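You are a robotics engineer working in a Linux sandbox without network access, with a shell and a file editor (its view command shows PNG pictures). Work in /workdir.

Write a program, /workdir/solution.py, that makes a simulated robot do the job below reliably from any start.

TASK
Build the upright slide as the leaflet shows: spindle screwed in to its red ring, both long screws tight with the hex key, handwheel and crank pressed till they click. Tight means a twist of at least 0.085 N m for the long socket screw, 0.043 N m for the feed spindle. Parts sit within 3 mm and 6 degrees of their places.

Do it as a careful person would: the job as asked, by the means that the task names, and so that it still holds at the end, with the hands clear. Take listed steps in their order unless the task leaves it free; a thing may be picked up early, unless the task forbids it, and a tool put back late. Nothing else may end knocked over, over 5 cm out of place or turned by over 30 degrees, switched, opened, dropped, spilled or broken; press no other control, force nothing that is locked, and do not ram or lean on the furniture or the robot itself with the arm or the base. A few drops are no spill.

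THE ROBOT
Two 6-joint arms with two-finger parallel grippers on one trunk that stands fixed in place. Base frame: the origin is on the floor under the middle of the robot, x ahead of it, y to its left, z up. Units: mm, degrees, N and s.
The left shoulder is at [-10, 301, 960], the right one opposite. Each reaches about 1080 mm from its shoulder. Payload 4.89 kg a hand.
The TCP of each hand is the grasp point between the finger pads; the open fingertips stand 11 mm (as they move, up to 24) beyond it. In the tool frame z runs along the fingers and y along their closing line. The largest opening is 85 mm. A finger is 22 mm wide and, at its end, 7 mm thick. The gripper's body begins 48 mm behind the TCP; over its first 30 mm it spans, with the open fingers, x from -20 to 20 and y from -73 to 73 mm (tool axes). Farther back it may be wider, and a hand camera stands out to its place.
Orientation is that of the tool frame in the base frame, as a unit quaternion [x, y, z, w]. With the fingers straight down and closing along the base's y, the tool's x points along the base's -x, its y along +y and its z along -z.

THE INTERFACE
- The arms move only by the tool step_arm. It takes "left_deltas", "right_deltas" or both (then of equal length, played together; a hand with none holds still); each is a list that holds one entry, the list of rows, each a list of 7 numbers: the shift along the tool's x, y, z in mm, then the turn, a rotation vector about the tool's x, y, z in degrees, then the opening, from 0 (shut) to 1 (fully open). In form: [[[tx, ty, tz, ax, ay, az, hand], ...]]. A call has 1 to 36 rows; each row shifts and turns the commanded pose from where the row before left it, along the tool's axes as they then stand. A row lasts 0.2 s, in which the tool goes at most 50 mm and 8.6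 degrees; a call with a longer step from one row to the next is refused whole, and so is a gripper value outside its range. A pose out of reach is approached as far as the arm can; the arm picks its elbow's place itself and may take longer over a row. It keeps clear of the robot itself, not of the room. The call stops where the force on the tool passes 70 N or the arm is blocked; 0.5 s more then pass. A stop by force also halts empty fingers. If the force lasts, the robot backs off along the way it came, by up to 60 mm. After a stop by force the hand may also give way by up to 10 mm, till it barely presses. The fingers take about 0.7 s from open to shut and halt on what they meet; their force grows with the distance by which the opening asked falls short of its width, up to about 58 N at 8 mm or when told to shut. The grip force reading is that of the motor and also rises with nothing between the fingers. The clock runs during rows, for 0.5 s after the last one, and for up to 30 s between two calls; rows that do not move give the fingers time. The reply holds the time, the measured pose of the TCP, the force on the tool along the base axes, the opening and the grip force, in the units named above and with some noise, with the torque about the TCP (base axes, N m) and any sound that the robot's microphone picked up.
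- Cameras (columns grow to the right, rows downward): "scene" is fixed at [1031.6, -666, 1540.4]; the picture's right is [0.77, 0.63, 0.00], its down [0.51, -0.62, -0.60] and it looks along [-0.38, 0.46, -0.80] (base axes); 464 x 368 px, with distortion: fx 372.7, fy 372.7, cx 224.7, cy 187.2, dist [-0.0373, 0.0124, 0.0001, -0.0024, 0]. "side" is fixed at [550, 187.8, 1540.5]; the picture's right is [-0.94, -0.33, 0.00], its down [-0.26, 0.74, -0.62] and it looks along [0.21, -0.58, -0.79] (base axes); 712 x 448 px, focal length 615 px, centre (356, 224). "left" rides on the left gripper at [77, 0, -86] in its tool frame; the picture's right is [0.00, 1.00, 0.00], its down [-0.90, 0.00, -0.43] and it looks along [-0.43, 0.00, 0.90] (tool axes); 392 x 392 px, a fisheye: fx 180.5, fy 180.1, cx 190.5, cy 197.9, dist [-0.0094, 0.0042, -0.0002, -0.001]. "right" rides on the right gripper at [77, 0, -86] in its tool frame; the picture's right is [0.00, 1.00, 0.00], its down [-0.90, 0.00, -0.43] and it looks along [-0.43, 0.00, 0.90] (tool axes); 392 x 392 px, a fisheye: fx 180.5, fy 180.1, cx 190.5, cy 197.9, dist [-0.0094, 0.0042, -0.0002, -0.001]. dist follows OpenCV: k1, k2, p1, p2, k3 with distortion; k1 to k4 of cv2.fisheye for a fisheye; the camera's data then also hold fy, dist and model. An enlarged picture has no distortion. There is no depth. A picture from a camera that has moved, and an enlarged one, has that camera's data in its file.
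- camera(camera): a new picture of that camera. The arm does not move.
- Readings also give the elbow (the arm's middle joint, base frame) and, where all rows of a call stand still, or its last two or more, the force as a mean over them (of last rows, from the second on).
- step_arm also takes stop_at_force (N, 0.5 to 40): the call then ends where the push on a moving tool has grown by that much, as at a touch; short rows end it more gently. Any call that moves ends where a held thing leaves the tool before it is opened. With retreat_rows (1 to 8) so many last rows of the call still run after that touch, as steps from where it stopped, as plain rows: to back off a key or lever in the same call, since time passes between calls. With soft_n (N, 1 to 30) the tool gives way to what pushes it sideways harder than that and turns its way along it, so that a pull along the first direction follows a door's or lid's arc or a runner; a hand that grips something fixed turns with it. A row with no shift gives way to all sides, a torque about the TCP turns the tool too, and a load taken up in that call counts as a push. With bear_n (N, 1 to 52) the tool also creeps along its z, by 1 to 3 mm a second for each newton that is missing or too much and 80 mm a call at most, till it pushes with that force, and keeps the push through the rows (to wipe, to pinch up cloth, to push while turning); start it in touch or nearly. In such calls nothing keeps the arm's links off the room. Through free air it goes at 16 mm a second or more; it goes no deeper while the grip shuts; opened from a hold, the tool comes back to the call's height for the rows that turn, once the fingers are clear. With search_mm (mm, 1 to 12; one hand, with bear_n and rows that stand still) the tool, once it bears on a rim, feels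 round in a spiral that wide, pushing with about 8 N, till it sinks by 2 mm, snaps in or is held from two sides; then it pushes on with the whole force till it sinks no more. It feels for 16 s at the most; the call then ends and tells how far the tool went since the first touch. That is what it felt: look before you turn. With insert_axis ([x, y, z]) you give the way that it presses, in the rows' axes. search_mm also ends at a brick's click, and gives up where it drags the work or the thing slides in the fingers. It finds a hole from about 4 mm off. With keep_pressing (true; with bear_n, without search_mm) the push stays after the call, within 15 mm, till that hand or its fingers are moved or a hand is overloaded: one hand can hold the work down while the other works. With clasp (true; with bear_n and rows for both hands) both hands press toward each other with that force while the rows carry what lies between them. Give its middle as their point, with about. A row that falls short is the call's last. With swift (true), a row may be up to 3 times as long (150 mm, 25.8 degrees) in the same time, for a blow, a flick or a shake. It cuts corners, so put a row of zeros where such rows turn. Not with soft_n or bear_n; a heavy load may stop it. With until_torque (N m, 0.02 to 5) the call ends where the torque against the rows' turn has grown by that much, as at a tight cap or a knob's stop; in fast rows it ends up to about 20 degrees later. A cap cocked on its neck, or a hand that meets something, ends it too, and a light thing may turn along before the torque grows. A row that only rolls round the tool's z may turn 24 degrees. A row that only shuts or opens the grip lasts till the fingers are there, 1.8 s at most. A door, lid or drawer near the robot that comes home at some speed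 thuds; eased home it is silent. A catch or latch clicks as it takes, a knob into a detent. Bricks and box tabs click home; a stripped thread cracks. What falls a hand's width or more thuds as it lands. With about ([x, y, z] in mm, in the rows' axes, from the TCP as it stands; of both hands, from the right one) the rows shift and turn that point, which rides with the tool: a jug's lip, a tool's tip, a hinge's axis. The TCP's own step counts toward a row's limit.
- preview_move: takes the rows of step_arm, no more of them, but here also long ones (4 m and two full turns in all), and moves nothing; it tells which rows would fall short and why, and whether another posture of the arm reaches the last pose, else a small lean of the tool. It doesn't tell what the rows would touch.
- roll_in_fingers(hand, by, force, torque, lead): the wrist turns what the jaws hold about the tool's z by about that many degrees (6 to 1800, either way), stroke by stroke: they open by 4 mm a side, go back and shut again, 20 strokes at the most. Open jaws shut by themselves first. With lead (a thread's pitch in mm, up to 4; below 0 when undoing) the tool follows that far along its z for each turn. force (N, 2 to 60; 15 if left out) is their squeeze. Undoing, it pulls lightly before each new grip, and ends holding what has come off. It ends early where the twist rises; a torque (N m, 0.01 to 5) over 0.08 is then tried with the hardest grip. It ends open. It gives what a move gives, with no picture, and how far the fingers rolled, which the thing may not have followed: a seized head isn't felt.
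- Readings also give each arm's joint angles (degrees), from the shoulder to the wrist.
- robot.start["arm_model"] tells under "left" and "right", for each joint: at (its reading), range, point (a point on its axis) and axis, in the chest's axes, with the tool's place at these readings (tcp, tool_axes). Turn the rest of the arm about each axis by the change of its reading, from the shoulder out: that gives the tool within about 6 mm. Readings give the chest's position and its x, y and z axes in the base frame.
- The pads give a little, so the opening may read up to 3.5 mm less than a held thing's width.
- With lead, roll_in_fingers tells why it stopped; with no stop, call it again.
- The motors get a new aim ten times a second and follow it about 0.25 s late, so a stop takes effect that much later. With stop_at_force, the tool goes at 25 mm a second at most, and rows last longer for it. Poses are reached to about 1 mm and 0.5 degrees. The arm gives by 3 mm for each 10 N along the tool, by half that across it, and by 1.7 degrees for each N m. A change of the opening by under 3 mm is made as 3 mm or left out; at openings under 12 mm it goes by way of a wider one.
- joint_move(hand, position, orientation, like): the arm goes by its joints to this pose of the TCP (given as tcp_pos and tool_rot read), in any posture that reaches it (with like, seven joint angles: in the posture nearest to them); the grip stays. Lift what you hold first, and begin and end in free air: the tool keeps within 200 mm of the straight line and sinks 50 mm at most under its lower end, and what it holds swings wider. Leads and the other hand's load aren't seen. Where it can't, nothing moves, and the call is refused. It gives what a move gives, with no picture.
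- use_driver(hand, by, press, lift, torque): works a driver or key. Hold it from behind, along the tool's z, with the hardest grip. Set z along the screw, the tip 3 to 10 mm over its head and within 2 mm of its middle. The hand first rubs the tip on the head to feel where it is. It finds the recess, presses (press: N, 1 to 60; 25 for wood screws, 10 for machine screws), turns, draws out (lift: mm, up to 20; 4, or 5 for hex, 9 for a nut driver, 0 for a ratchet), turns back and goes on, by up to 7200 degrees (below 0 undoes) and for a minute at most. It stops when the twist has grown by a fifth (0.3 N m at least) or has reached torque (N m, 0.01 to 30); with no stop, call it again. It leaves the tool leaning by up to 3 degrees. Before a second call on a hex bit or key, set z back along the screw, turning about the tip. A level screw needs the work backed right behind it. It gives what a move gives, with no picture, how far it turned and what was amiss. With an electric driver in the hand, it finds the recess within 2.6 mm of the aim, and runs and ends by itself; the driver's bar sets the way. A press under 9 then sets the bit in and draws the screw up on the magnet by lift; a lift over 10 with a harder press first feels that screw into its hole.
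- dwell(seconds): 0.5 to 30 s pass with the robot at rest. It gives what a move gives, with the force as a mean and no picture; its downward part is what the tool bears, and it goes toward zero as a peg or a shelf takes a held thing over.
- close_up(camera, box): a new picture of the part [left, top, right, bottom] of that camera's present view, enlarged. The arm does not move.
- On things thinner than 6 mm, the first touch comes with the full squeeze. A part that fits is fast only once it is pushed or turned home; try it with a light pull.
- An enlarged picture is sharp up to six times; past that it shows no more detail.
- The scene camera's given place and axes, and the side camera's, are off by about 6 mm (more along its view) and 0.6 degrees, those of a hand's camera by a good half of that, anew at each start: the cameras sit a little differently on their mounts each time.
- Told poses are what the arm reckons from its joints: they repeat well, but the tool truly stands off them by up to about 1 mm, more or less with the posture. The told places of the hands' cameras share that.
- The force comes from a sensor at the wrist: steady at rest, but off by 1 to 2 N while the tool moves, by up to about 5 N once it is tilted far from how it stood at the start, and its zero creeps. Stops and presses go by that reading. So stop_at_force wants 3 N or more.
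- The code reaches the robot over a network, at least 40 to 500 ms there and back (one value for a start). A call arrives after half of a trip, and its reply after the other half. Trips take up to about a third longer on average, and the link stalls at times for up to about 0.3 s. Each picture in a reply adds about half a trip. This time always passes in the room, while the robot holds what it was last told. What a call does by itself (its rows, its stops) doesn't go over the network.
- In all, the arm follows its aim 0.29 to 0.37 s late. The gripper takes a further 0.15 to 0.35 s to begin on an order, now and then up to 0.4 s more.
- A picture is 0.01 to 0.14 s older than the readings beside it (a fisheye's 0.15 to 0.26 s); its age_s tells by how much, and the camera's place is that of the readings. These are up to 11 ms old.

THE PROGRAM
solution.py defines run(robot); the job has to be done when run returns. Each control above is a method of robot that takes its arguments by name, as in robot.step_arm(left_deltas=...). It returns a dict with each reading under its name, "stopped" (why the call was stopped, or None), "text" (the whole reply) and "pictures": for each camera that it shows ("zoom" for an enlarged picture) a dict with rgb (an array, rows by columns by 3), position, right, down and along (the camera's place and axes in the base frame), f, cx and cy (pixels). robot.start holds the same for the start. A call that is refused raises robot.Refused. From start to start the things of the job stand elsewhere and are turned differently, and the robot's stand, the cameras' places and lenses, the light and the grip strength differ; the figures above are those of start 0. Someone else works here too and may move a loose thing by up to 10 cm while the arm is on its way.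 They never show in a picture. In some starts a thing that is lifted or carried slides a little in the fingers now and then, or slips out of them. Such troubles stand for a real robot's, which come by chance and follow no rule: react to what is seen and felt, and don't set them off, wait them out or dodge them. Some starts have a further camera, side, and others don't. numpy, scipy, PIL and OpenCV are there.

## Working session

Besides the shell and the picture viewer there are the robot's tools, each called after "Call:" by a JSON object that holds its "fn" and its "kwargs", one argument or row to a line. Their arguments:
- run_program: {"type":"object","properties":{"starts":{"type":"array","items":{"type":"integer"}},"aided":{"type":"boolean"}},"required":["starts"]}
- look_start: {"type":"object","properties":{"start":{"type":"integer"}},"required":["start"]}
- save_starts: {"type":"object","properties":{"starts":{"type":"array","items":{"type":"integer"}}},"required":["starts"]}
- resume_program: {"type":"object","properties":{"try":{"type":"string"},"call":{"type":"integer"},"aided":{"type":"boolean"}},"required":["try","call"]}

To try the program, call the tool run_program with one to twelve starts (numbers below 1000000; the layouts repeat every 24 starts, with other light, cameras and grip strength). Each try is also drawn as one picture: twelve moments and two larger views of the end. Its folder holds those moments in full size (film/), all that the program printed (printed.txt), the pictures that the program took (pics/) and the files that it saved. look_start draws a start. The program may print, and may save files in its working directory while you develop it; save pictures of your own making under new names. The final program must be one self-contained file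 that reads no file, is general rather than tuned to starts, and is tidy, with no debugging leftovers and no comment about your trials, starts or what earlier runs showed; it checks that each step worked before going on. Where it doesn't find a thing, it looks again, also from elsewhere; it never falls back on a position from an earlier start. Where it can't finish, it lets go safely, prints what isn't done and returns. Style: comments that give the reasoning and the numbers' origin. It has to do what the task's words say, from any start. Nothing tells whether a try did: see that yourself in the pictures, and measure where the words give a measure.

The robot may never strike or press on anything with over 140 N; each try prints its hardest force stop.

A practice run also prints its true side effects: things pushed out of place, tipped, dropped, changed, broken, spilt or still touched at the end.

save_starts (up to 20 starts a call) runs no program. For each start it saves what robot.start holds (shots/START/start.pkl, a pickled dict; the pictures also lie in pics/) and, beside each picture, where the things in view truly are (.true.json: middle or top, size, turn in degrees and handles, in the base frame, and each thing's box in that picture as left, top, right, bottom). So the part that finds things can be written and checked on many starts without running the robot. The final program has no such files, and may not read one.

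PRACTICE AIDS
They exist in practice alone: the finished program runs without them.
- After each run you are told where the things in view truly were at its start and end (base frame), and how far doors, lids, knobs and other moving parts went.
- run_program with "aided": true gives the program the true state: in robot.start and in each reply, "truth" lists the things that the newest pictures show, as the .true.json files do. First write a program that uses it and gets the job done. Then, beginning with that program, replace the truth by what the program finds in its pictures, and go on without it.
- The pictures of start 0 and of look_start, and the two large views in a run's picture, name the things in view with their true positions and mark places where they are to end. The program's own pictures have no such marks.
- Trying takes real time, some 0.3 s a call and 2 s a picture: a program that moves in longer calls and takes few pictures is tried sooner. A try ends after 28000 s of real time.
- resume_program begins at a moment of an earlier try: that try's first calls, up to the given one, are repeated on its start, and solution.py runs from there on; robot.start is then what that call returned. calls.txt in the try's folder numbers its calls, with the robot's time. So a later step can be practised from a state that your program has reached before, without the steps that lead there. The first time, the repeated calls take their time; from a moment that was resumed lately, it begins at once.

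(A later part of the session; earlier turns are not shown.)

```bash
cd /workdir; cat p3_bench.py p5_grasp.py
```

```text
# ------------------------------------------------------------------------------------ bench

# Colours as Picture.colours gives them: the mean and the spread seen across pictures.
MAT = ((0, 0, 0), (0.1, 0.1, 0.8))
WOOD = ((-0.8, 0.14, -0.4), (0.25, 0.15, 0.5))
WHITE = ((-0.38, -0.14, 0.7), (0.12, 0.1, 0.5))
BLACK = ((-0.39, -0.13, -1.0), (0.14, 0.12, 0.5))
STEEL = ((-0.33, -0.12, 0.3), (0.15, 0.12, 0.9))
LABEL = ((-0.38, -0.12, 0.3), (0.14, 0.12, 0.7))
FOOT_FLANK = ((-0.1, -0.3, -0.5), (0.1, 0.12, 0.6))
COLOURS = {
    "foot": ((-0.13, -0.34, -0.1), (0.1, 0.1, 0.5)),
    "buffer ring": ((-1.7, -0.2, -1.0), (0.5, 0.2, 0.6)),
    "thrust ring": ((-0.52, 0.39, 0.25), (0.15, 0.18, 0.6)),
    "head plate": ((-0.36, -0.2, -0.5), (0.12, 0.1, 0.35)),
    "key": ((-0.14, -0.55, -0.3), (0.15, 0.2, 0.6)),
    "table": WHITE, "collar": WHITE, "handwheel": WHITE,
    "crank": BLACK, "screw": BLACK, "column": STEEL, "spindle": STEEL,
}

# The bench's frame lies on the mat under the first column, with x along the racks, away from
# the robot.  The racks are bolted down, so once they are found, so are the bench's edges and
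# all else that is fixed to it.  The sizes were measured in the hand camera's pictures.
NOMINAL_BENCH_HEIGHT = 740.0
RACKS = (Shape().box((-18, 108), (-17, 17), (0, 36)).box((-18, 108), (51, 85), (0, 36))
         .holes([0, 45], 104, 3.2, 4.1).holes([0, 45], 104, 6.5, 7))  # with the columns that stand there
WOODWORK = (Shape().solid((-18, 108), (-17, 17), (0, 36)).solid((-18, 108), (51, 85), (0, 36))
            .solid((-22, 152), (163, 197), (0, 22)).solid((197, 231), (213, 247), (0, 32))
            .solid((153, 187), (10, 40), (0, 12)))
RACK_HOLES = {"column": [(0, 0), (45, 0)], "spindle": [(90, 0)], "screw": [(-3, 68), (33, 68)], "key": [(91, 68)]}
RACK_MOUTHS = {"column": face(7.6), "spindle": face(5.6), "screw": face(3.6), "key": face(3.5)}
RACK_FLOOR, RACK_DEPTH = 4.0, 32.0  # the holes end this far above the mat and are this deep
LOOSE_PARTS = ("foot", "table", "handwheel", "head plate", "collar", "crank", "thrust ring",
               "buffer ring", "buffer ring")
MAT_LOW, MAT_HIGH = np.array([-85, -590]), np.array([280, 160])  # the part of it that is free
FIXTURES = (
    (Shape().solid((-85, 600), (-590, 690), (-40, 0)), np.eye(4)),  # bench top
    (WOODWORK, np.eye(4)),
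    (Shape().solid((-30, 120), (-10, 10), (0, 6)).solid((-30, 120), (58, 78), (0, 6))
     .solid((-34, 164), (170, 190), (0, 6)).solid((160, 180), (-3, 53), (0, 6))
     .solid((204, 224), (200, 260), (0, 6)), np.eye(4)),  # bolted tabs
    (Shape().solid((-15, 145), (172, 188), (0, 75)).solid((198, 230), (214, 246), (0, 150))
     .solid((-85, 280), (245, 690), (0, 60)), np.eye(4)),  # the other kit and its screwdriver
    (Shape().solid((0, 200), (-480, 690), (0, 340)), shift(287 * X) @ turn(Y, 27)),  # leaflets
    (Shape().solid((-600, 600), (-700, -585), (-700, 900)), np.eye(4)),  # wall
    (Shape().solid((-1100, -186), (-700, -480), (-700, 900)), np.eye(4)),  # door frame
)


# The pose of a part that stands in it, how deep it is, and the face to aim by.
Hole = namedtuple("Hole", "pose depth mouth")


def rack_guesses(pictures):
    """Frames at which wood on green, summed over the pictures, is laid out like the racks."""
    grid = level_grid([700, 0, NOMINAL_BENCH_HEIGHT + 25], 900, 5)
    evidence = np.mean([picture.likeness(WOOD, grid) - picture.likeness(MAT, grid)
                        for picture in pictures], 0)
    rest = shift([-100, -110, 0])
    found = footprints(evidence, grid, WOODWORK, rest, range(-90, 91, 3), 3)
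    return [(score, shift(-25 * Z) @ pose) for score, pose in found]


class Bench:
    """What is known to stand on the bench."""

    def __init__(self):
        self.frame = None
        self.fixtures, self.parts, self.holes = [], [], {}
        self.unsurveyed = True

    def set_frame(self, frame):
        self.frame = frame
        self.fixtures = [Thing(shape, frame @ pose) for shape, pose in FIXTURES]
        # The key's handle lies across its rack.
        self.holes = {kind: [Hole(frame @ upright([x, y, RACK_FLOOR], 90), RACK_DEPTH, RACK_MOUTHS[kind])
                             for x, y in spots] for kind, spots in RACK_HOLES.items()}
        self.parts = [Thing(SHAPES[kind], hole.pose, kind, hole)
                      for kind, holes in self.holes.items() for hole in holes]

    @property
    def height(self):
        return self.frame[2, 3]

    @property
    def things(self):
        """Until every loose part has been seen, the tallest of them might lie anywhere."""
        anywhere = Shape().solid(*zip(MAT_LOW, MAT_HIGH), (0, SHAPES["table"].high[2]))
        return self.known + [Thing(anywhere, self.frame)] * self.unsurveyed

    @property
    def known(self):
        return self.fixtures + self.parts

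    def free_holes(self, kind):
        return [hole for hole in self.holes[kind] if all(part.hole is not hole for part in self.parts)]

    def gap(self, thing, pose, enough=40.0):
        """The least distance that a thing at this pose has from the mat's edges and other things."""
        points = carry(pose, thing.shape.surface(12))
        local = carry(inverse(self.frame), points)[:, :2]
        others = [other for other in self.known[1:] if other is not thing]
        return min((local - MAT_LOW).min(), *[other.distance(points, enough).min() for other in others])

    def room(self, spots, ignore=()):
        """How far points on the mat are from its near edges and from all known things, up to 120."""
        points = np.stack([spots * [1, 1, 0] + (self.height + z) * Z for z in (3, 10)])
        gaps = [other.distance(points, 120).min(0) for other in self.known[1:] if other not in ignore]
        return np.min([*gaps, (carry(inverse(self.frame), spots)[..., :2] - MAT_LOW).min(-1)], 0)

    def recognise(self, pictures, kind, ways, instead_of=()):
        """The likeliest pose in any picture of a part that lies in one of these ways, or None.

        Its colour and footprint propose places, and its edges decide between them.
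        """
        shape, proposals = SHAPES[kind], []
        others = [other for other in self.known if other not in instead_of]
        for picture, rest in itertools.product(pictures, ways):
            top = Thing(shape, rest).corners()[:, 2].max()
            ray = picture.ray(np.array(picture.tone.shape[1::-1]) / 2)
            grid = level_grid(picture.eye + ray * (self.height + 0.8 * top - picture.eye[2]) / ray[2], 230, 2)
            evidence = 2 * picture.likeness(COLOURS[kind], grid) - 1
            yaws = [0] if kind in ROUND_PARTS and rest[2, 2] > 0.99 else range(0, 360, 10)
            for score, pose in footprints(evidence, grid, shape, rest, yaws, 4):
                thing = Thing(shape, shift(-0.8 * top * Z) @ pose, kind)
                if (score > 0.2 and self.room(thing.middle, instead_of) > 3
                        and in_sight(thing.middle[None], picture.eye, others).all()):
                    proposals.append((score, picture, thing))
        best, best_score = None, 0.15
        for score, picture, thing in sorted(proposals, key=lambda proposal: -proposal[0])[:5]:
            found = match_lying(picture.behind(others), thing, 9, 12)
            if found.quality > 0.6 and score * found.quality > best_score:
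                best, best_score = found.pose, score * found.quality
        return best


def match_lying(picture, part, reach, yaw):
    """Matches a part that lies on the mat, both ways round if its ends differ."""
    is_upright = part.pose[2, 2] > 0.99
    if is_upright and part.name in ROUND_PARTS:
        return match(picture, part, flat_play(part.middle, reach))
    twins = [Thing(part.shape, turn(Z, 180, part.middle) @ part.pose)] * (part.name == "table" or not is_upright)
    return max((match(picture, thing, flat_play(part.middle, reach, yaw)) for thing in (part, *twins)),
               key=lambda found: found.quality)


def match_held(picture, part, spot, may_have_turned):
    """Matches a part that the pads hold at a spot: as it was grasped, slid down, or anyhow.

    The pads leave it a shift along them and a turn about the closing line.  From the camera, a
    slide down looks much like a shift across, so the plainest account that fits is taken.
    """
    (x, y, z), spot = picture.tool[:3, :3].T, carry(part.pose, spot)
    slight = [Play(x, 1.5, spot), Play(y, 1)] * may_have_turned
    if may_have_turned and (part.name not in ROUND_PARTS or part.pose[:3, 2] @ z > -0.9):
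        slight.insert(0, Play(z, 1.5, spot))
    lean = [Play(y, 4, spot), Play(x, 1.2)] * may_have_turned
    accounts = [(0, lean + [Play(z, 0.6)]), (0.03, lean + [Play(-Z, 20)])]
    accounts += [(0.1, [Play(y, 15, spot), Play(x, 8), Play(z, 15)])] * may_have_turned
    results = []
    for doubt, plays in accounts:
        found = match(picture, part, slight + plays)
        strain = ((found.amounts / [play.span for play in slight + plays]) ** 2).sum()
        results.append((found.quality - doubt - 0.02 * strain, found))
    return max(results, key=lambda result: result[0])[1]


# ----------------------------------------------------------------------------------- grasps

# The spot of a part that the pads hold, how far below it the fingertips reach, and the ways to
# close on it as (direction, width); no direction means any diameter.  Only the first way is
# used for fitting.  The spots are high enough for the fingers to clear what is already built.
Grip = namedtuple("Grip", "spot bite ways")
GRIPS = {
    "foot": Grip((0, 0, 11), 9, [(Y, 76)]),
    "column": Grip((0, 0, 90), 9, [(None, 14)]),
    "buffer ring": Grip((0, 0, 4), 4, [(None, 24)]),
    "table": Grip((0, -4, 28), 8, [(Y, 34), (X, 76)]),
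    "spindle": Grip((0, 0, 69), 7, [(None, 10)]),
    "thrust ring": Grip((0, 0, 4), 4, [(None, 20)]),
    "head plate": Grip((0, 0, 8), 6, [(Y, 32), (X, 76)]),
    "screw": Grip((0, 0, 121), 7, [(None, 10)]),
    "key": Grip((0, 0, 98), 12, [(X, 68), (Y, 16)]),  # lengthwise, the handle hides no shaft
    "collar": Grip((0, 0, 6), 4, [(None, 26)]),
    "handwheel": Grip((0, 0, 10), 7, [(None, 54)]),
    "crank": Grip((0, 0, 28), 7, [(None, 13), (Z, 36)]),
}
PAD_HALF_WIDTH = 11
HOVER = 25  # the last stretch down to a part is guarded
LEAST_GAP = 2.0  # places are known to about 1 mm
RELEASE_GAP = 4  # on each side, on letting go
Grasp = namedtuple("Grasp", "pose width opening hold")
EVERY_SPIN = range(0, 360, 15)


def grasp_pose(part, width, yaw, lean, floor):
    """The tool's pose for a grasp whose fingertips stay above `floor`."""
    grip, tip = GRIPS[part.name], tip_reach(width)
    spot, axes = carry(part.pose, grip.spot), tool_pose((0, 0, 0), yaw, lean)[:3, :3]
    closing = axes[:, 1] if part.pose[2, 2] < 0.9 else 0 * Y
    spot += closing * (closing @ (part.middle - spot))
    slope = axes[2, 0]
    # Leaning pads reach down only with one corner, so that is the one to put beside the spot.
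    position = spot - axes @ [-np.clip(14 * slope, -7, 7), 0, tip - 3]
    corner = axes @ [-PAD_HALF_WIDTH * np.sign(slope), 0, tip]
    position[2] = max(floor, spot[2] - grip.bite) - corner[2]
    # What leans in its rack is taken at that lean, so that it comes to lie along the fingers.
    askew = np.cross(Z, part.pose[:3, 2]) * (part.pose[2, 2] > 0.9)
    return turn(askew, np.degrees(1), spot) @ tool_pose(position, yaw, lean)


def closing_yaws(part, direction):
    """The hand's yaws at which level pads lie flat on the part."""
    axis = part.pose[:3, 2]
    if direction is None:
        return range(0, 360, 10) if abs(axis[2]) > 0.9 else (heading(axis), heading(-axis))
    normal = part.pose[:3, :3] @ direction
    return (heading(normal) + 90, heading(normal) - 90) if abs(normal[2]) < 0.2 else ()


def grasps(hand, part, leans, ways, margin=ARM_MARGIN):
    """The grasps that the arm reaches and that have room, roomiest first for each lean in turn."""
    obstacles = hand.obstacles(ignore=[part, hand.bench.fixtures[0]])
    with_bench = hand.obstacles(ignore=[part])
    for lean, floor in itertools.product(leans, (1.2, 4)):
        options = []
        for direction, width in ways:
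            for yaw in closing_yaws(part, direction):
                pose = grasp_pose(part, width, yaw, lean, hand.bench.height + floor)
                hover = shift(HOVER * Z) @ pose
                if not (hand.posture(pose) and hand.posture(hover)):
                    continue
                for slack in (14, 7):
                    opening = min(width + slack, FULL_OPENING)
                    gap = min(hand.clearance(at, obstacles, opening, None, 10, margin) for at in (pose, hover))
                    if gap >= LEAST_GAP and hand.clearance(pose, with_bench, opening, None, 1, margin) > 0:
                        cost = (length(rotation_between(hand.pose, pose)) / 90 - gap - slack / 3
                                + 2 * (not sees_from_above(hand, pose, part.middle)))
                        options.append((cost, Grasp(pose, width, opening, inverse(pose) @ part.pose)))
                        break
        yield from (grasp for _, grasp in sorted(options, key=lambda option: option[0]))


def sees_from_above(hand, pose, point):
    """Whether the arm can hold its camera straight over a point with the hand turned like this."""
    return hand.posture(moved_to(pose, point + 160 * Z - pose[:3, :3] @ hand.mount[:3, 3])) is not None


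def best_placing(hand, part, hold, width, places, lift):
    """Of these poses for a held part, the one that leaves the hand the most room; None if none does."""
    obstacles, best, best_cost = hand.obstacles(ignore=[part]), None, np.inf
    for place in places:
        pose = place @ inverse(hold)
        posture = hand.posture(pose)
        if posture and pose[2, 2] < -0.17 and hand.posture(shift(lift * Z) @ pose):
            # The fingertips may come as close to the bench as they were in picking the part up.
            gap = hand.clearance(shift(Z) @ pose, obstacles, min(width + 2 * RELEASE_GAP, FULL_OPENING), enough=8)
            cost = (abs(posture[0]) / 90 - gap + 100 * length(place[2, :2]) * (place[2, 2] > 0.9)
                    + 2 * (not sees_from_above(hand, pose, place[:3, 3] + 20 * Z)))
            if gap >= 1.2 and cost < best_cost:
                best, best_cost = place, cost
    return best
```

```bash
cd /workdir; cat p4_hand.py
```

```text
# ------------------------------------------------------------------------------------- arms

# Link sizes, worked out from robot.start["arm_model"]: the wrist's offset from the plane of the
# arm, upper arm, forearm, the link between the wrist's bends, and from there to the TCP.
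WRIST_OFFSET, UPPER_ARM, FOREARM, WRIST_LINK, TOOL_LENGTH = 134, 425, 392, 100, 242
LONGEST_SPAN = UPPER_ARM + FOREARM - 2.5
ROLL_LIMIT = 168  # the last joint stops at 175 degrees
FULL_OPENING = 85
NOMINAL_MOUNT = shift([76.6, 0, -85.5]) @ turn(Y, -25.45) @ turn(Z, 90)  # the camera in the tool
# Hand yaw and lean, distance, and the view's tilt and bearing; yaws count from the arm's direction.
CALIBRATION_VIEWS = ((0, 0, 170, 0, 0), (0, 0, 260, 0, 0), (0, 0, 190, 22, 180), (0, 0, 190, 22, 90),
                     (0, -35, 170, 28, 0), (0, 15, 170, 35, 180), (100, 0, 170, 0, 0), (-100, 0, 170, 0, 0))
ROUTE_MARGIN = 14  # fast moves stray a few mm from their line
ARM_MARGIN = 12  # where the arm stops; in passing, half of it will do
CRUISING_HEIGHT = 50  # the table, the tallest loose part, is 42 high


def tip_reach(opening):
    """How far the fingertips stand beyond the TCP; they swing back as they open."""
    return np.interp(opening, [0, 12, 25, 42, 64, 85], [22.9, 23.2, 22.7, 21.2, 16.7, 9.7])


@functools.lru_cache(None)
def gripper(opening):
    """The hand's shape in the tool frame, as pictures of it show, and points on its surface."""
    shape, inner, tip = Shape(), opening / 2, tip_reach(opening)
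    # Each finger's outer flank runs from its tip over a knuckle to a knee beside the palm.
    knee, knee_y = -61 - 0.28 * opening, 62 + opening / 12
    flank = [knee, tip - 51, tip - 18, tip - 6], [knee_y, inner + 32, inner + 13, inner + 7]
    levels = [*(tip - np.array([0, 6, 14, 22, 30, 38, 46, 55, 64, 74])), -97]
    for side in (-1, 1):
        for bottom, top in zip(levels, levels[1:]):
            outer, half_x = np.interp([top, bottom], *flank).max(), 11 + 3 * (top < tip - 23)
            shape.solid((-half_x, half_x), (side * inner, side * outer), (top, bottom))
        shape.solid((-20, 20), (side * inner, side * (inner + 14)), (-70, tip - 37))  # inner link
    shape.solid((-20, 20), (-42, 42), (-104, -55))  # palm
    shape.solid((-39, 39), (-39, 39), (-170, -100), is_round=True)  # motor
    shape.solid((-55, -30), (-20, 20), (-122, -86))  # junction box
    # The camera and its bracket take up room, but can't block the camera's own view.
    camera = Shape().solid((62, 97), (-16, 16), (-118, -84)).solid((30, 62), (-16, 16), (-135, -110))
    points = np.vstack([shape.surface(7.5), camera.surface(9)])
    # Points where two solids meet lie inside the whole.
    inside = np.all([shape.distance(points + 0.5 * side * axis) < 0.1 for axis in (X, Y, Z) for side in (-1, 1)], 0)
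    return shape, np.unique(points[~inside].round(1), axis=0)


def between(start, end, long_way=False, step=15.0, step_angle=5.0):
    """Poses from one to another: the hand's lean and its spin about the upright change evenly."""
    def split(pose):
        normal = np.cross(-Z, pose[:3, 2])
        lean = normal / (length(normal) + 1e-12) * np.arctan2(length(normal), -pose[2, 2])
        return lean, heading(-Rotation.from_rotvec(-lean).apply(pose[:3, 0]))
    (lean0, yaw0), (lean1, yaw1) = split(start), split(end)
    spin = wrapped(yaw1 - yaw0)
    spin -= 360 * np.sign(spin) * long_way
    way, angle = end[:3, 3] - start[:3, 3], abs(spin) + np.degrees(length(lean1 - lean0))
    count = int(max(length(way) / step, angle / step_angle)) + 1
    poses = []
    for share in np.arange(1, count + 1) / count:
        pose = tool_pose(start[:3, 3] + share * way, yaw0 + share * spin)
        pose[:3, :3] = cv2.Rodrigues(lean0 + share * (lean1 - lean0))[0] @ pose[:3, :3]
        poses.append(pose)
    return poses


def least_gap(spots, obstacles, enough, radii=0.0):
    """The least gap, up to `enough`, from points or balls to the obstacles."""
    (things, lows, highs), reach = obstacles, np.max(radii) + enough
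    near = np.flatnonzero(((spots.max(0) + reach > lows) & (spots.min(0) - reach < highs)).all(1))
    return min([enough, *[(things[i].distance(spots, reach) - radii).min() for i in near]])


def around(point, field):
    return point + field / 2 * np.array([X, -X, Y, -Y, (X + Y) / 1.5, (X - Y) / 1.5, (Y - X) / 1.5, -(X + Y) / 1.5])


class Hand:
    """One arm with its gripper and camera."""

    def __init__(self, robot, name, bench):
        self.robot, self.name, self.bench = robot, name, bench
        self.side = 1 if name == "left" else -1
        start = self.reply = robot.start
        self.shoulder = np.add(start["arm_model"][name]["point"][0], start["chest position"])
        self.lens = start["pictures"][name]
        self.mount = NOMINAL_MOUNT
        self.opening = FULL_OPENING  # as last asked for
        self.held, self.hold = None, None  # the part in the fingers and its pose in the tool frame
        self.held_width = None
        self.rough_hold = None  # as at the grasp; measuring starts from here, so errors don't add up
        self.sounds = []
        self.other = None

    # Readings

    def reading(self, key):
        return self.reply[f"{self.name}_{key}"]

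    @property
    def pose(self):
        pose = shift(self.reading("tcp_pos"))
        pose[:3, :3] = Rotation.from_quat(self.reading("tool_rot")).as_matrix()
        return pose

    @property
    def width(self):
        return self.reading("gripper_width")

    # Reach and room

    def posture(self, pose):
        """The last joint's angle and balls (x, y, z, radius) that cover the arm; None out of reach."""
        axis = pose[:3, 2]
        wrist = pose[:3, 3] - TOOL_LENGTH * axis - self.shoulder
        if length(wrist[:2]) < 2 * WRIST_OFFSET:
            return None
        bearing = np.radians(heading(wrist)) + self.side * np.arcsin(WRIST_OFFSET / length(wrist[:2]))
        outward = np.array([np.cos(bearing), np.sin(bearing), 0])
        leftward = np.array([-outward[1], outward[0], 0])
        link = np.cross(axis, leftward)
        if length(link) < 0.5:  # the wrist would be near its singular posture
            return None
        link /= length(link)
        bend, inward = wrist - WRIST_LINK * link, -self.side * leftward
        span = np.hypot(bend @ outward, bend[2])
        roll = np.degrees(np.arctan2(-link @ pose[:3, 1], -link @ pose[:3, 0]))
        if not 200 < span < LONGEST_SPAN or abs(roll) > ROLL_LIMIT:
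            return None
        rise = np.arctan2(bend[2], bend @ outward) + np.arccos(
            (UPPER_ARM ** 2 + span ** 2 - FOREARM ** 2) / (2 * UPPER_ARM * span))
        elbow = UPPER_ARM * (np.cos(rise) * outward + np.sin(rise) * Z)
        hub = bend - WRIST_OFFSET * inward
        limbs = ((138 * inward, elbow + 138 * inward, 60, 9), (elbow + 150 * inward, elbow, 62, 4),
                 (elbow, hub, 56, 14), (hub, bend, 44, 5),
                 (bend - 20 * link, wrist, 44, 4), (wrist - 20 * axis, wrist + 90 * axis, 42, 4))
        return roll, np.vstack([np.c_[np.linspace(a, b, count) + self.shoulder, np.full(count, radius)]
                                for a, b, radius, count in limbs])

    def obstacles(self, ignore=()):
        """All that this arm must not touch, the other arm included, each with its bounding box."""
        things = [thing for thing in self.bench.things if thing is not self.held and thing not in ignore]
        other, posture = Shape(), self.other.posture(self.other.pose)
        for *middle, radius in posture[1] if posture else ():
            other.solid(*[(value - radius, value + radius) for value in middle], is_round=True)
        things.append(Thing(Shape().solid((-100, 100), (-75, 75), (-170, 25)), self.other.pose))
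        things += [Thing(other, np.eye(4))] * bool(posture)
        corners = np.array([thing.corners() for thing in things])
        return things, corners.min(1), corners.max(1)

    def arm_gap(self, pose, obstacles, enough=ARM_MARGIN):
        """The least gap, up to `enough`, from the arm's links to anything."""
        posture = self.posture(pose)
        if posture is None:
            return -np.inf
        return least_gap(posture[1][:, :3], obstacles, enough, posture[1][:, 3])

    def clearance(self, pose, obstacles, opening=None, load=None, enough=ROUTE_MARGIN, margin=ARM_MARGIN):
        """The least gap, up to `enough`, from the hand and its load (tool frame points) to anything.

        Where the arm's links don't keep their margin, there is none at all.
        """
        if self.arm_gap(pose, obstacles, margin + 1) < margin:
            return -np.inf
        points = gripper(round(self.width if opening is None else opening))[1]
        return least_gap(carry(pose, points if load is None else np.vstack([points, load])), obstacles, enough)

    def load(self):
        return None if self.held is None else carry(self.hold, self.held.shape.surface(8))

    def raised(self, pose, height):
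        """The pose at this height or above, drawn toward the shoulder if the arm's reach needs it."""
        inward = (self.shoulder - pose[:3, 3]) * [1, 1, 0]
        for pull in range(0, 200, 8):
            corner = shift(max(0, height - pose[2, 3]) * Z + pull * inward / length(inward)) @ pose
            if self.posture(corner):
                break
        return corner

    def route(self, goal):
        """The lowest clear way as legs of (end, whether it spins the long way, least gap), or None."""
        start, obstacles, load = self.pose, self.obstacles(), self.load()
        margin = np.clip(self.arm_gap(start, obstacles) - 2, -20, ARM_MARGIN / 2)
        ends = [(pose[:3, 3], max(self.clearance(pose, obstacles, load=load, margin=margin), -5))
                for pose in (start, goal)]
        if ends[1][1] < 1:
            return None

        def leg(begin, end, long_way):
            poses, least = between(begin, end, long_way), np.inf
            postures = [self.posture(pose) for pose in poses]
            if None in postures or abs(np.diff([roll for roll, _ in postures])).max(initial=0) > 40:
                return None
            for pose in poses:
                # Straight over the ends a narrow gap will do; it has to open up away from them.
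                wanted = [min(gap - 1, 2) + 0.4 * length((pose[:3, 3] - spot)[:2]) for spot, gap in ends]
                gap = self.clearance(pose, obstacles, load=load, margin=margin)
                if gap < min(ROUTE_MARGIN - 1, *wanted):
                    return None
                least = min(least, gap)
            return end, long_way, least

        def over(pose, height):
            # Loose parts may have been moved, so all but short ways pass over the tallest of them.
            points = np.vstack([gripper(round(self.width))[1], *[load] * (load is not None)])
            lacking = self.bench.height + CRUISING_HEIGHT - carry(pose, points)[:, 2].min()
            is_far = length((goal - start)[:2, 3]) > 25
            return self.raised(pose, max(height, pose[2, 3] + lacking * is_far))

        def ways():
            heights = np.arange(min(start[2, 3], goal[2, 3], 1090), 1100, 25)
            yield from ([over(start, height), over(goal, height)] for height in heights)
            # Far out, the arm can rise only by drawing in, and may first have to swing clear.
            for height, swing in itertools.product(heights[::-2], (8, -8)):
                aside = turn(Z, swing, self.shoulder) @ over(start, 0)
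                yield [over(start, 0), aside, over(aside, height), over(goal, height)]
            bearing = heading(start[:3, 3] + goal[:3, 3] - 2 * self.shoulder)
            hub = upright(self.shoulder, bearing) @ tool_pose([560, 0, 110], 0)
            yield from ([over(start, height), hub, over(goal, height)] for height in (940, 1000, 1060))

        for corners in ways():
            legs = []
            for begin, end in zip([start, *corners], [*corners, goal]):
                if not np.allclose(begin, end) and None not in legs:
                    legs.append(leg(begin, end, False) or leg(begin, end, True))
            if None not in legs:
                return legs
        return None

    # Moving

    def call(self, control, **arguments):
        try:
            self.reply = getattr(self.robot, control)(**arguments)
        except self.robot.Refused as refusal:
            raise Setback(f"{control} was refused: {refusal}") from None
        self.sounds += [line for line in self.reply["text"].splitlines() if line.startswith("heard")]
        if self.held is not None:
            self.held.pose = self.pose @ self.hold
            if self.width < self.held_width / 2:
                part, self.held = self.held, None
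                raise Dropped(part)
        return self.reply["stopped"]

    def play(self, rows, **options):
        """Runs rows of six numbers; returns why they were stopped, if they were."""
        rows = [[*map(float, row), self.opening / FULL_OPENING] for row in rows]
        for first in range(0, len(rows), 36):
            stopped = self.call("step_arm", **{f"{self.name}_deltas": [rows[first:first + 36]]}, **options)
            if stopped:
                return stopped
        return None

    def follow(self, poses, rest=0, **options):
        """Rows are reckoned from where the tool is read to be, so no error adds up between moves."""
        poses = [self.pose, *poses]
        rows = [np.r_[(inverse(a) @ b)[:3, 3], rotation_between(a, b)] for a, b in zip(poses, poses[1:])]
        return self.play(rows + [np.zeros(6)] * rest, **options)

    def line(self, goal, step=40.0, long_way=False, **options):
        return self.follow(between(self.pose, goal, long_way, step, 8.3), **options)

    def rise(self, distance, step=20.0, **options):
        """Straight up, as far as the arm reaches."""
        poses = [pose for pose in between(self.pose, shift(distance * Z) @ self.pose, step=2) if self.posture(pose)]
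        if poses:
            self.line(poses[-1], step, **options)

    def back_off(self):
        """Draws the open fingers off what they held: back along them, or else straight up."""
        goal = self.pose @ shift(-28 * Z)
        if self.posture(goal):
            self.line(goal, step=10)
        else:
            self.rise(28, step=10)

    def lower(self, distance, force, step=3.0, **options):
        """Straight down until something pushes back; True if it did."""
        return bool(self.line(shift(-distance * Z) @ self.pose, step, stop_at_force=force, **options))

    def travel(self, goal):
        """Goes to a pose by a clear way, slowly where that is narrow, and comes to rest."""
        legs = self.route(goal)
        if legs is None:
            raise Setback("no clear way for the arm")
        for end, long_way, gap in legs:
            stopped = self.line(end, 40 if gap > 9 else 14, long_way, rest=3 * (end is legs[-1][0]))
            if stopped:
                raise Setback(f"a move was {stopped}")

    def settle(self, goal, point=(0, 0, 0), within=0.35):
        """Works off the joints' play until a point of the tool frame stands where the goal has it.

        Each try ends going down, so that going on downward does not shift the play again.
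        Turning back takes the play along, about 0.6 mm, so small misses are made up only in part.
        """
        for tries in range(4):
            miss = carry(goal, point) - carry(self.pose, point)
            askew = length(rotation_between(self.pose, goal))
            if length(miss[:2]) < within and abs(miss[2]) < 1.5 and askew < 0.6:
                return
            share = 0.4 if tries and length(miss) < 1.2 else 1
            aim = goal if askew > 0.5 else shift(share * miss) @ self.pose
            above = [shift(height * Z) @ aim for height in (5, 2.5, 0)]
            self.follow(between(self.pose, above[0]) + above, rest=1)

    def roll(self, degrees, rest=0, **options):
        """Turns the hand about its own axis, in the longest rows that are allowed for it."""
        count = int(abs(degrees) / 24) + 1
        return self.play([[0, 0, 0, 0, 0, degrees / count]] * count + [np.zeros(6)] * rest, **options)

    def set_fingers(self, opening):
        self.opening = opening
        self.play([np.zeros(6)] * 2)

    # Looking

    def snap(self, points):
        """An enlarged picture that takes in these points."""
        pixels = project(self.lens, self.pose @ self.mount, points)
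        size = self.lens["rgb"].shape[0]
        # A sixth of the view is as sharp as it gets; boxes much over 160 px come back distorted.
        box = int(np.clip(np.ptp(pixels, axis=0).max(), size / 6 + 1, 160))
        left, top = np.clip((pixels.min(0) + pixels.max(0) - box) / 2, 0, size - box).astype(int).tolist()
        data = self.robot.close_up(camera=self.name, box=[left, top, left + box, top + box])["pictures"]["zoom"]
        # The picture's axes have one more decimal than the tool's reading, so they give its turn.
        tool = moved_to(camera_pose(data) @ inverse(NOMINAL_MOUNT), self.pose[:3, 3])
        blockers = [Thing(gripper(max(0, round(self.width - 3)))[0], tool)] + [self.held] * bool(self.held)
        return Picture(data, tool @ self.mount, tool, blockers)

    def look(self, point, field, *arguments, **options):
        """Goes to a view of a spot and takes an enlarged picture that is `field` wide there."""
        pose = self.view(point, field, *arguments, **options)
        if pose is None:
            raise Setback("no place from which to look")
        self.travel(pose)
        return self.snap(around(point, field))

    def view(self, point, field, distance=160.0, like=None, bearing=None, tilts=(0, 8, 16, 24, 32, 40)):
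        """The tool's pose for seeing a spot from as nearly straight above as the arm allows, or None.

        From there a place doesn't depend on heights, and with the hand turned as it will be
        to work there (`like`), the errors of the arm and the camera's mount largely cancel.
        The view tilts toward the shoulder if it must, or toward `bearing` if that is given.
        """
        like = self.pose if like is None else like
        bearing = heading(self.shoulder - point) if bearing is None else bearing
        turns = [like] + [tool_pose(point, yaw, lean) for lean in (0, -20, 20, -40, 40) for yaw in range(0, 360, 20)]
        options = []
        for tilt, extra, hand in itertools.product(tilts, (0, 40, 90), turns):
            ray = -(upright((0, 0, 0), bearing) @ turn(Y, tilt))[:3, 2]
            camera = hand[:3, :3] @ self.mount[:3]
            if ray @ camera[:, 2] > np.cos(np.radians(38)):
                cost = 6 * tilts.index(tilt) ** 1.3 + extra / 10 + length(rotation_between(like, hand)) / 12
                options.append((cost + 2 * (hand is not like), moved_to(hand, point - (distance + extra) * ray - camera[:, 3])))
        spots = point + min(0.25 * field, 30) * np.array([0 * X, X, -X, Y, -Y])
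        obstacles, load = self.obstacles(), self.load()

        def is_good(pose):
            own = [Thing(gripper(round(self.width))[0], pose)]
            own += [Thing(self.held.shape, pose @ self.hold)] if self.held else []
            return (self.posture(pose) and in_sight(spots, carry(pose, self.mount[:3, 3]), own).all()
                    and self.clearance(pose, obstacles, load=load) >= ROUTE_MARGIN - 2)

        good = filter(is_good, (pose for _, pose in sorted(options, key=lambda option: option[0])))
        return next((pose for pose in itertools.islice(good, 8) if self.route(pose) is not None), None)

    def measure_hold(self, is_at_seat=False):
        """Measures how the held part sits in the fingers; False if the picture doesn't show it well."""
        part = self.held
        points = carry(part.pose, part.shape.surface(8))
        picture = self.snap(part.middle + 1.25 * (np.vstack([points, points - 6 * Z]) - part.middle))
        # At its seat, a rod's tip is hidden or may be taken for the rim of the hole.
        is_tip_seen = not (is_at_seat and part.shape.is_rod)
        part.pose = picture.tool @ (self.rough_hold if is_tip_seen else self.hold)
        found = match_held(picture, part, GRIPS[part.name].spot, is_tip_seen)
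        if found.quality > 0.5:
            self.hold = inverse(picture.tool) @ found.pose
        part.pose = self.pose @ self.hold
        return found.quality > 0.5

    def sight(self, anchors):
        """Views of the two column tops from all sides, as (picture, which column, pixel).

        Turning the hand shows where the camera sits across it; leaning it shows how far along.
        """
        middle, sightings = anchors.mean(0), []
        outward = heading(middle - self.shoulder)
        for yaw, lean, distance, tilt, bearing in CALIBRATION_VIEWS:
            try:
                picture = self.look(middle, 80, distance, tool_pose(middle, outward + yaw, lean),
                                    outward + bearing, (tilt,))
            except Setback:
                continue
            for i, anchor in enumerate(anchors):
                found = match(picture, Thing(COLUMN_TOP, shift(anchor)), flat_play(anchor, 12))
                if found.quality > 0.65:
                    sightings.append((picture, i, picture.project(found.pose[:3, 3])))
        if len(sightings) < 1.2 * len(CALIBRATION_VIEWS):
            raise Setback("too few views of the columns to calibrate the camera")
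        return sightings

    def calibrate(self, sightings, anchors, height_error):
        """Finds the camera's true mount and returns the places of the sighted column tops."""
        def unpack(values):
            mount = NOMINAL_MOUNT @ shift(values[:3]) @ turn(values[3:6], 1)
            return mount, anchors + np.c_[values[7:].reshape(2, 2), [values[6]] * 2]

        def misses(values):
            mount, places = unpack(values)
            seen = [(project(picture.lens, picture.tool @ mount, places[i]) - pixel)
                    * length(places[i] - picture.eye) / picture.lens["f"] for picture, i, pixel in sightings]
            # A sighting is good to 0.2 mm; the mount is said to be off by some 4 mm and 0.4 degrees.
            return np.r_[np.ravel(seen) / 0.2, values[:7] / [4, 4, 6, 0.4, 0.4, 0.4, height_error]]

        solution = least_squares(misses, np.zeros(11), loss="soft_l1")
        if np.median(abs(solution.fun)) > 1.5:
            raise Setback("the views of the columns disagree")
        self.mount, places = unpack(solution.x)
        return places

    def touch(self, point):
        """Rests the shut fingertips on a point; returns how much higher than that they stopped."""
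        self.set_fingers(0)
        poses = [tool_pose(point + (tip_reach(0) + 12) * Z, yaw) for yaw in range(0, 360, 30)]
        obstacles = self.obstacles()
        pose = max(poses, key=lambda pose: self.clearance(pose, obstacles, enough=8)
                   - length(rotation_between(self.pose, pose)) / 100)
        self.travel(pose)
        self.settle(pose, within=0.5)
        if not self.lower(19, force=5, step=1.2):
            self.rise(19)
            raise Setback("nothing is felt where a part should be")
        return self.pose[2, 3] - tip_reach(0) - point[2]

    def draw_in(self):
        """Pulls the hand a stretch toward its shoulder, which is safe before the room is known."""
        inward = (self.shoulder - self.pose[:3, 3]) * [1, 1, 0]
        if length(inward) > 450:
            self.line(shift(90 * inward / length(inward) + 20 * Z) @ self.pose, rest=3)

    def park(self):
        """Folds the arm in, as far out of the other's way as the room allows."""
        for bearing in range(15, -75, -15):
            pose = turn(Z, self.side * bearing, self.shoulder) @ tool_pose(self.shoulder + [390, 0, 130], 0)
            if self.clearance(pose, self.obstacles(), enough=50) >= 50 and self.route(pose) is not None:
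                return self.travel(pose)
```

```bash
cd /workdir; sed -n 1,380p p6_job.py
```

```text
# ------------------------------------------------------------------------------------ finding

class Lookout:
    """Keeps what is known of the bench up to date."""

    def __init__(self, robot):
        self.robot, self.bench = robot, Bench()
        self.hands = [Hand(robot, name, self.bench) for name in ("left", "right")]
        self.hands[0].other, self.hands[1].other = self.hands[::-1]
        self.hand = None  # the one that works
        self.built = []  # the foot and what has been fitted
        self.lost = []  # the parts whose places aren't known
        self.pictures = []  # of surveys that did not find them all
        self.setbacks = 0

    def named(self, kind):
        return [part for part in self.bench.parts if part.name == kind]

    @property
    def foot(self):
        return self.named("foot")[0]

    @property
    def key(self):
        return self.named("key")[0]

    def find_bench(self):
        """Finds the racks, picks the nearer arm for the work and calibrates its camera."""
        pictures, bench = self.robot.start["pictures"], self.bench
        if self.setbacks:
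            for hand in self.hands:
                hand.draw_in()
            pictures = {name: self.robot.camera(camera=name)["pictures"][name] for name in pictures}
        score, frame = rack_guesses([Picture(data) for data in pictures.values()])[0]
        if score < 0.15:
            raise Setback("the racks are not to be seen")
        bench.set_frame(frame)
        middle = carry(frame, [*(MAT_LOW + MAT_HIGH) / 2, 0])
        hand = self.hand = min(self.hands, key=lambda hand: length(hand.shoulder - middle))
        hand.other.park()
        hand.set_fingers(0)
        picture = hand.look(Thing(RACKS, frame).middle, 230, 270)

        def fit_racks(frame, plays):
            found = match(picture, Thing(RACKS, frame), plays)
            if found.quality < 0.5:
                raise Setback("the racks are not where they seemed to be")
            bench.set_frame(found.pose)

        def column_tops():
            return np.array([column.position + column.shape.high * Z for column in self.named("column")])

        fit_racks(frame, flat_play(Thing(RACKS, frame).middle, 30, 6) + [Play(Z, 8)])
        sightings = hand.sight(column_tops())
        tops = hand.calibrate(sightings, column_tops(), height_error=10)
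        # Pictures give the height to 2 mm only, which is too coarse for the flat parts.
        tops += hand.touch(tops[0]) * Z
        hand.rise(15)
        tops = hand.calibrate(sightings, tops, height_error=0.1)
        picture.pose = picture.tool @ hand.mount
        fit_racks(shift((tops - column_tops()).mean(0)) @ bench.frame, flat_play(tops.mean(0), 1, 2))
        self.lost = [Thing(SHAPES[kind], None, kind) for kind in LOOSE_PARTS]

    def overview(self):
        """Pictures that cover the mat; after a setback they are taken from other places."""
        self.bench.unsurveyed = True
        if self.hand.held is None:
            self.hand.set_fingers(0)
        aside = 40 * upright((0, 0, 0), 140 * self.setbacks)[:3, 0] * (self.setbacks > 0)
        pictures = []
        for row, y in enumerate((60, -170, -400)):
            for x in (10, 190)[::(-1) ** row]:
                pose = self.hand.view(carry(self.bench.frame, aside + [x, y, 0]), 290, 320)
                if pose is not None:
                    self.hand.travel(pose)
                    pictures.append(self.hand.snap(around(carry(self.bench.frame, aside + [x, y, 0]), 290)))
        return pictures

    def survey(self):
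        """Looks over the mat for the parts whose places aren't known, the large ones first."""
        self.pictures = self.pictures[-12:] + self.overview()
        for part in sorted(self.lost, key=lambda part: -np.prod(part.shape.high - part.shape.low)):
            ways = rests(part.name) if self.setbacks else rests(part.name)[:1]
            pose = self.bench.recognise(self.pictures, part.name, ways)
            if pose is not None:
                part.pose, part.hole = pose, None
            if pose is not None or part.hole:  # what is not on the mat may be in its hole after all
                self.lost.remove(part)
                self.bench.parts.append(part)
        if self.lost:
            missing = ", ".join(part.name for part in self.lost)
            # It may have been taken for another part, so the next survey starts afresh.
            for part in self.loose():
                self.lose(part)
            raise Setback(f"not found: {missing}")
        self.bench.unsurveyed, self.pictures = False, []

    def loose(self):
        """The parts that lie on the mat."""
        return [part for part in self.bench.parts
                if part not in self.built and part is not self.hand.held and not part.hole]

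    def lose(self, part):
        self.bench.parts.remove(part)
        self.lost.append(part)

    def inspect(self, part):
        """Measures a part that is not yet fitted from straight above."""
        top = part.middle + (part.corners()[:, 2].max() - part.middle[2]) * Z
        field = 2 * length(part.corners()[:, :2] - top[:2]).max() + 20
        picture = self.hand.look(top, field, max(160, 1.45 * field)).behind(self.bench.known)
        if part.hole:
            pivot = carry(part.pose, part.hole.depth / 2 * Z)
            plays = [Play(Z, 12, pivot)] * (part.name == "key")
            found = match(picture, part, plays + [Play(axis, 3.5, pivot) for axis in (X, Y)])
        else:
            found = match_lying(picture, part, 11, 8)
        if found.quality < 0.6:
            self.lose(part)
            raise Setback(f"the {part.name} is not where it was")
        part.pose = found.pose
        if part.name == "handwheel":
            hole = shift([CRANK_OFFSET, 0, part.shape.high[2]])
            spin = max(range(0, 360, 3),
                       key=lambda spin: edge_fit(picture, Thing(CRANK_HOLE, part.pose @ turn(Z, spin) @ hole)))
            part.pose = part.pose @ turn(Z, spin)
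            part.pose = match(picture, part, [Play(Z, 3, part.position)]).pose

    def read_label(self, foot):
        """Turns the foot's frame so that the white label is on its -y side."""
        flanks = np.array([[x, -38, z] for x in range(-24, 25, 4) for z in (9, 11, 13)])
        nearer_first = sorted((foot.pose, foot.pose @ turn(Z, 180)),
                              key=lambda pose: length(carry(pose, -38 * Y) - self.hand.shoulder))
        for pose in nearer_first:
            points = carry(pose, flanks)
            try:
                picture = self.hand.look(points.mean(0), 90, 200, bearing=heading(-pose[:3, 1]), tilts=(35, 25, 45))
            except Setback:
                continue
            others = [thing for thing in self.bench.known if thing is not foot]
            points = points[in_sight(points, picture.eye, picture.blockers + others)]
            if len(points) > len(flanks) / 2:
                white, blue = (picture.likeness(colour, points).mean() for colour in (LABEL, FOOT_FLANK))
                if max(white, blue) > 0.3 and max(white, blue) > 3 * min(white, blue):
                    foot.pose = pose if white > blue else pose @ turn(Z, 180)
                    return
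        raise Setback("the foot's label could not be made out")

    def look_at_foot(self, like=None):
        return self.hand.look(self.foot.position + 22 * Z, 170, 250, like).behind(self.bench.parts)

    def track_foot(self, like=None):
        """Measures the foot afresh and moves all that is built with it."""
        foot = self.foot
        found = match(self.look_at_foot(like), foot, flat_play(foot.middle, 8, 5))
        pose = found.pose if found.quality > 0.6 else self.search_foot()
        motion = pose @ inverse(foot.pose)
        for part in self.built:
            part.pose = motion @ part.pose
        if found.quality <= 0.6:
            raise Setback("the foot was not where it had been")

    def search_foot(self):
        """The pose of a foot that has been pushed aside, which is taken to turn it but little."""
        pictures, was = self.overview(), self.foot.pose
        pose = self.bench.recognise(pictures, "foot", rests("foot"), instead_of=self.built)
        self.bench.unsurveyed = False
        if pose is None:
            raise Setback("the foot is not to be found")
        return pose if pose[:3, 0] @ was[:3, 0] > 0 else pose @ turn(Z, 180)

    def aim(self, marks, like):
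        """The motion that takes these faces from where they should be to where they are seen."""
        expected = np.array([mark.position for mark in marks])
        middle = expected.mean(0)
        picture = self.hand.look(middle, 45 + length(expected[-1] - expected[0]), 140, like).behind(self.built)
        found = [match(picture, mark, flat_play(mark.position, 4.5)) for mark in marks]
        if min(mark.quality for mark in found) < 0.5:
            raise Setback("the seat is not to be seen")
        seen = np.array([mark.pose[:3, 3] for mark in found])
        spin = wrapped(heading(seen[-1] - seen[0]) - heading(expected[-1] - expected[0]))
        return shift(seen.mean(0) - middle) @ turn(Z, spin, middle)


# ----------------------------------------------------------------------------------- handling

NUDGES = [0 * X] + [0.8 * upright((0, 0, 0), angle)[:3, 0] for angle in (0, 120, 240, 60, 180, 300)]
HEIGHT_SLACK = 2.0  # felt heights repeat to 0.7 mm, and the arm is off by up to 1 mm
ANY_LEAN = (0, 15, -15, 25, -25, 35, -35, 45, -45, 55, -55)
TIPPING_LEANS = (20, -20, 35, -35, 45, -45)  # a part that lies is stood up by a quarter turn of the hand


class Handler(Lookout):
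    """Picks parts up and puts them down."""

    def __init__(self, robot):
        super().__init__(robot)
        self.bad_grasps = []  # the tool's poses at grasps that have just gone wrong
        self.origin = None  # the pose and hole from which the held part was taken

    def plans(self, part, places, lift):
        """The grasps with which a part can be taken up and fitted at one of the places."""
        leans = (0, 10, -10) if part.pose[2, 2] > 0.9 else TIPPING_LEANS
        verdicts = {}
        for grasp in grasps(self.hand, part, leans, GRIPS[part.name].ways[:1]):
            # Grasps that differ only by a round part's own spin fare alike at the places.
            kind = (grasp.hold[:3, 2:] if len(places) > 2 else grasp.hold[:3]).round(1) + 0.0
            if kind.tobytes() not in verdicts:
                verdicts[kind.tobytes()] = best_placing(self.hand, part, grasp.hold, grasp.width, places, lift)
            if verdicts[kind.tobytes()] is not None:
                yield grasp

    def is_usable(self, grasp):
        """Whether there is a way to a grasp and it is unlike those that have gone wrong."""
        return (all(length(rotation_between(grasp.pose, pose)) > 15 for pose in self.bad_grasps[-2:])
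                and self.hand.route(self.approach(grasp)) is not None)

    def approach(self, grasp):
        return self.hand.raised(shift(HOVER * Z) @ grasp.pose, grasp.pose[2, 3] + HOVER + 15)

    def fetch(self, part, places, lift):
        """Takes up a part such that it can be fitted at one of the places from `lift` above."""
        for _ in range(4):
            self.inspect(part)
            grasp = next(filter(self.is_usable, itertools.islice(self.plans(part, places, lift), 10)), None)
            if grasp is not None:
                return self.pick(part, grasp)
            if part.hole:
                break
            self.relocate(part, lambda: any(self.plans(part, places, lift)))
        self.bad_grasps.clear()
        raise Setback(f"no way to take hold of the {part.name}")

    def pick(self, part, grasp):
        hand, hole = self.hand, part.hole
        hand.travel(self.approach(grasp))
        hand.set_fingers(grasp.opening)
        hand.settle(shift(HOVER * Z) @ grasp.pose, within=0.5)
        self.bad_grasps.append(grasp.pose)
        if hand.lower(hand.pose[2, 3] - grasp.pose[2, 3], force=6, step=2.5):
            short = hand.pose[2, 3] - grasp.pose[2, 3]
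            hand.rise(1 if short < 2 else HOVER)
            if short >= 2:
                raise Setback(f"the fingers met something above the {part.name}")
        hand.set_fingers(0)
        if not -4 < hand.width - grasp.width < 2.5:
            hand.set_fingers(grasp.opening)
            hand.rise(HOVER)
            raise Setback(f"the fingers did not close on the {part.name}")
        self.bad_grasps.clear()
        self.origin = part.pose, hole
        # Closing has centred the part between the pads.
        hold = inverse(hand.pose) @ part.pose
        hand.held, hand.held_width, part.hole = part, hand.width, None
        hand.hold = hand.rough_hold = shift(-(hold - grasp.hold)[1, 3] * Y) @ hold
        lift = hole.depth + 10 if hole else 18
        if hole and not hand.posture(shift(lift * Z) @ hand.pose):
            hand.line(self.tipping(hole) @ hand.pose)
        hand.rise(lift, step=8)

    def tipping(self, hole):
        """The lean toward the shoulder that a hole in the rack allows; it adds 8 mm to the reach."""
        inward = (self.hand.shoulder - hole.pose[:3, 3]) * [1, 1, 0]
        return turn(np.cross(Z, inward / length(inward)), 1.5, carry(hole.pose, hole.depth / 2 * Z))

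    def free_places(self, part):
        """Poses on the mat and well in reach, the right way up; near and roomy ones come first."""
        hand, bench = self.hand, self.bench
        spots = carry(bench.frame, [[x, y, 0] for x in range(-40, 250, 25) for y in range(-440, 140, 25)])
        reach = length((spots - hand.shoulder)[:, :2])
        room = bench.room(spots, [part]) - np.sort(part.shape.high - part.shape.low)[1] / 2
        fixed = hand.obstacles(ignore=bench.parts)
        arm_room = [hand.arm_gap(tool_pose(spot + 30 * Z, 0), fixed, 30) for spot in spots]
        usable = (reach > 520) & (reach < 840) & (room > 12) & (np.array(arm_room) > ARM_MARGIN + 8)
        cost = length(spots - part.middle) - 6 * np.minimum(room, 60) + 2 * np.maximum(reach - 760, 0)
        rest = rests(part.name)[0]
        yaw = heading(part.pose[:3, :3] @ rest[0, :3])
        return [upright(spot, yaw + spin) @ rest for spot in spots[usable][np.argsort(cost[usable])][:60]
                for spin in sorted(range(-150, 181, 30), key=abs)]

    def any_grasps(self, part):
        """Grasps that will do for moving a part; the hand leans and the arm comes as close as need be."""
        is_toppled = part.pose[2, 2] < rests(part.name)[0][2, 2] - 0.5
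        for margin, way in itertools.product((ARM_MARGIN, ARM_MARGIN / 2), GRIPS[part.name].ways):
            yield from itertools.islice(grasps(self.hand, part, TIPPING_LEANS if is_toppled else ANY_LEAN,
                                               [way], margin), 6)

    def find_move(self, part, suits, places=None):
        """A grasp and a place with which a loose part can be moved to where it `suits`, or None."""
        options = list(itertools.islice(filter(self.is_usable, self.any_grasps(part)), 6))
        for place in (places or self.free_places(part)) * bool(options):
            if self.bench.gap(part, place) > 10:
                grasp = next((grasp for grasp in options if best_placing(
                    self.hand, part, grasp.hold, grasp.width, [place], HOVER) is not None), None)
                if grasp is not None and suppose(part, suits, pose=place):
                    return grasp, place
        return None

    def move(self, part, suits):
        """Moves a loose part that has just been inspected to where it `suits`; False if it can't."""
        found = self.find_move(part, suits)
        if found:
            self.pick(part, found[0])
            self.set_down([found[1]])
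        return bool(found)

    def relocate(self, part, suits):
        """Moves a loose part to where it `suits`, or else moves what stands in the way of that."""
        if self.move(part, suits):
            return
        for other in sorted([self.key, *self.loose()], key=lambda other: length(other.middle - part.middle)):
            # The key goes back to its rack afterward, so the new place has to suit with it there.
            wanted = functools.partial(suppose, other, suits, pose=other.pose) if other.hole else suits
            found = other is not part and suppose(other, functools.partial(self.find_move, part, wanted),
                                                  pose=shift(-500 * Z) @ other.pose)
            if not found:
                continue
            is_free = functools.partial(self.find_move, part, wanted, [found[1]])
            if other.hole:
                self.stand(other, [(hole, [spin]) for hole in self.key_holes(part) for spin in (90, -90, 0)
                                   if suppose(other, is_free, pose=hole.pose @ turn(Z, spin))])
                self.inspect(part)
                self.move(part, wanted)
                return self.return_key()
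            self.inspect(other)
            if self.move(other, is_free):
                return
        self.bad_grasps.clear()
        raise Setback(f"the {part.name} is out of reach")

    def key_holes(self, part):
        """Where the key can stand while a part is moved: in its rack or in the loose head plate."""
        holes = [self.key.hole, *self.bench.free_holes("screw")]
        for plate in self.named("head plate"):
            if plate in self.loose() and plate is not part:
                holes += [Hole(plate.pose @ shift(x * X), plate.shape.high[2], PLATE_HOLE) for x in BOTH_COLUMNS]
        return holes

    def placing(self, places, lift):
        hand = self.hand
        place = best_placing(hand, hand.held, hand.hold, hand.width, places, lift)
        if place is None:
            raise Setback(f"no room to put the {hand.held.name} in place")
        return place

    def check_hold(self):
        """Measures the held part, against another background if it doesn't stand out."""
        hand = self.hand
        for spin in (None, 50, -100):
            if spin is not None:
                hand.travel(hand.raised(turn(Z, spin, hand.pose[:3, 3]) @ hand.pose, hand.pose[2, 3] + 20))
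            if hand.measure_hold():
                return
        raise Setback(f"the {hand.held.name} is not to be made out in the fingers")

    def hover(self, place, height):
        """Brings the held part over a place, and measures it there: it may have slid on the way."""
        hand = self.hand
        for _ in range(3):
            before = hand.hold
            hand.travel(shift(height * Z) @ place @ inverse(hand.hold))
            self.check_hold()
            if length((hand.hold - before)[:3, 3]) < 2 and length(hand.held.position - place[:3, 3] - height * Z) < 4:
                return
        raise Setback(f"the {hand.held.name} does not stay put in the fingers")

    def lower_onto(self, place, entry, is_rest=True):
        """Lowers the held part to a place that it starts to enter `entry` higher.

        The hand is sent well below a place where the part should come to rest, so that it is
        felt there.  If it is held up on the way, it is lifted a little and tried slightly aside.
        """
        hand, part = self.hand, self.hand.held
        self.hover(place, entry + 12)
        height, slack = entry + 1, min(3, 0.7 * entry)
        for nudge in NUDGES:
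            hand.settle(shift(nudge + (height + 2) * Z) @ place @ inverse(hand.hold), hand.hold[:3, 3])
            hand.lower(height + 2 + 9 * is_rest, force=8, step=1.6, soft_n=3)
```

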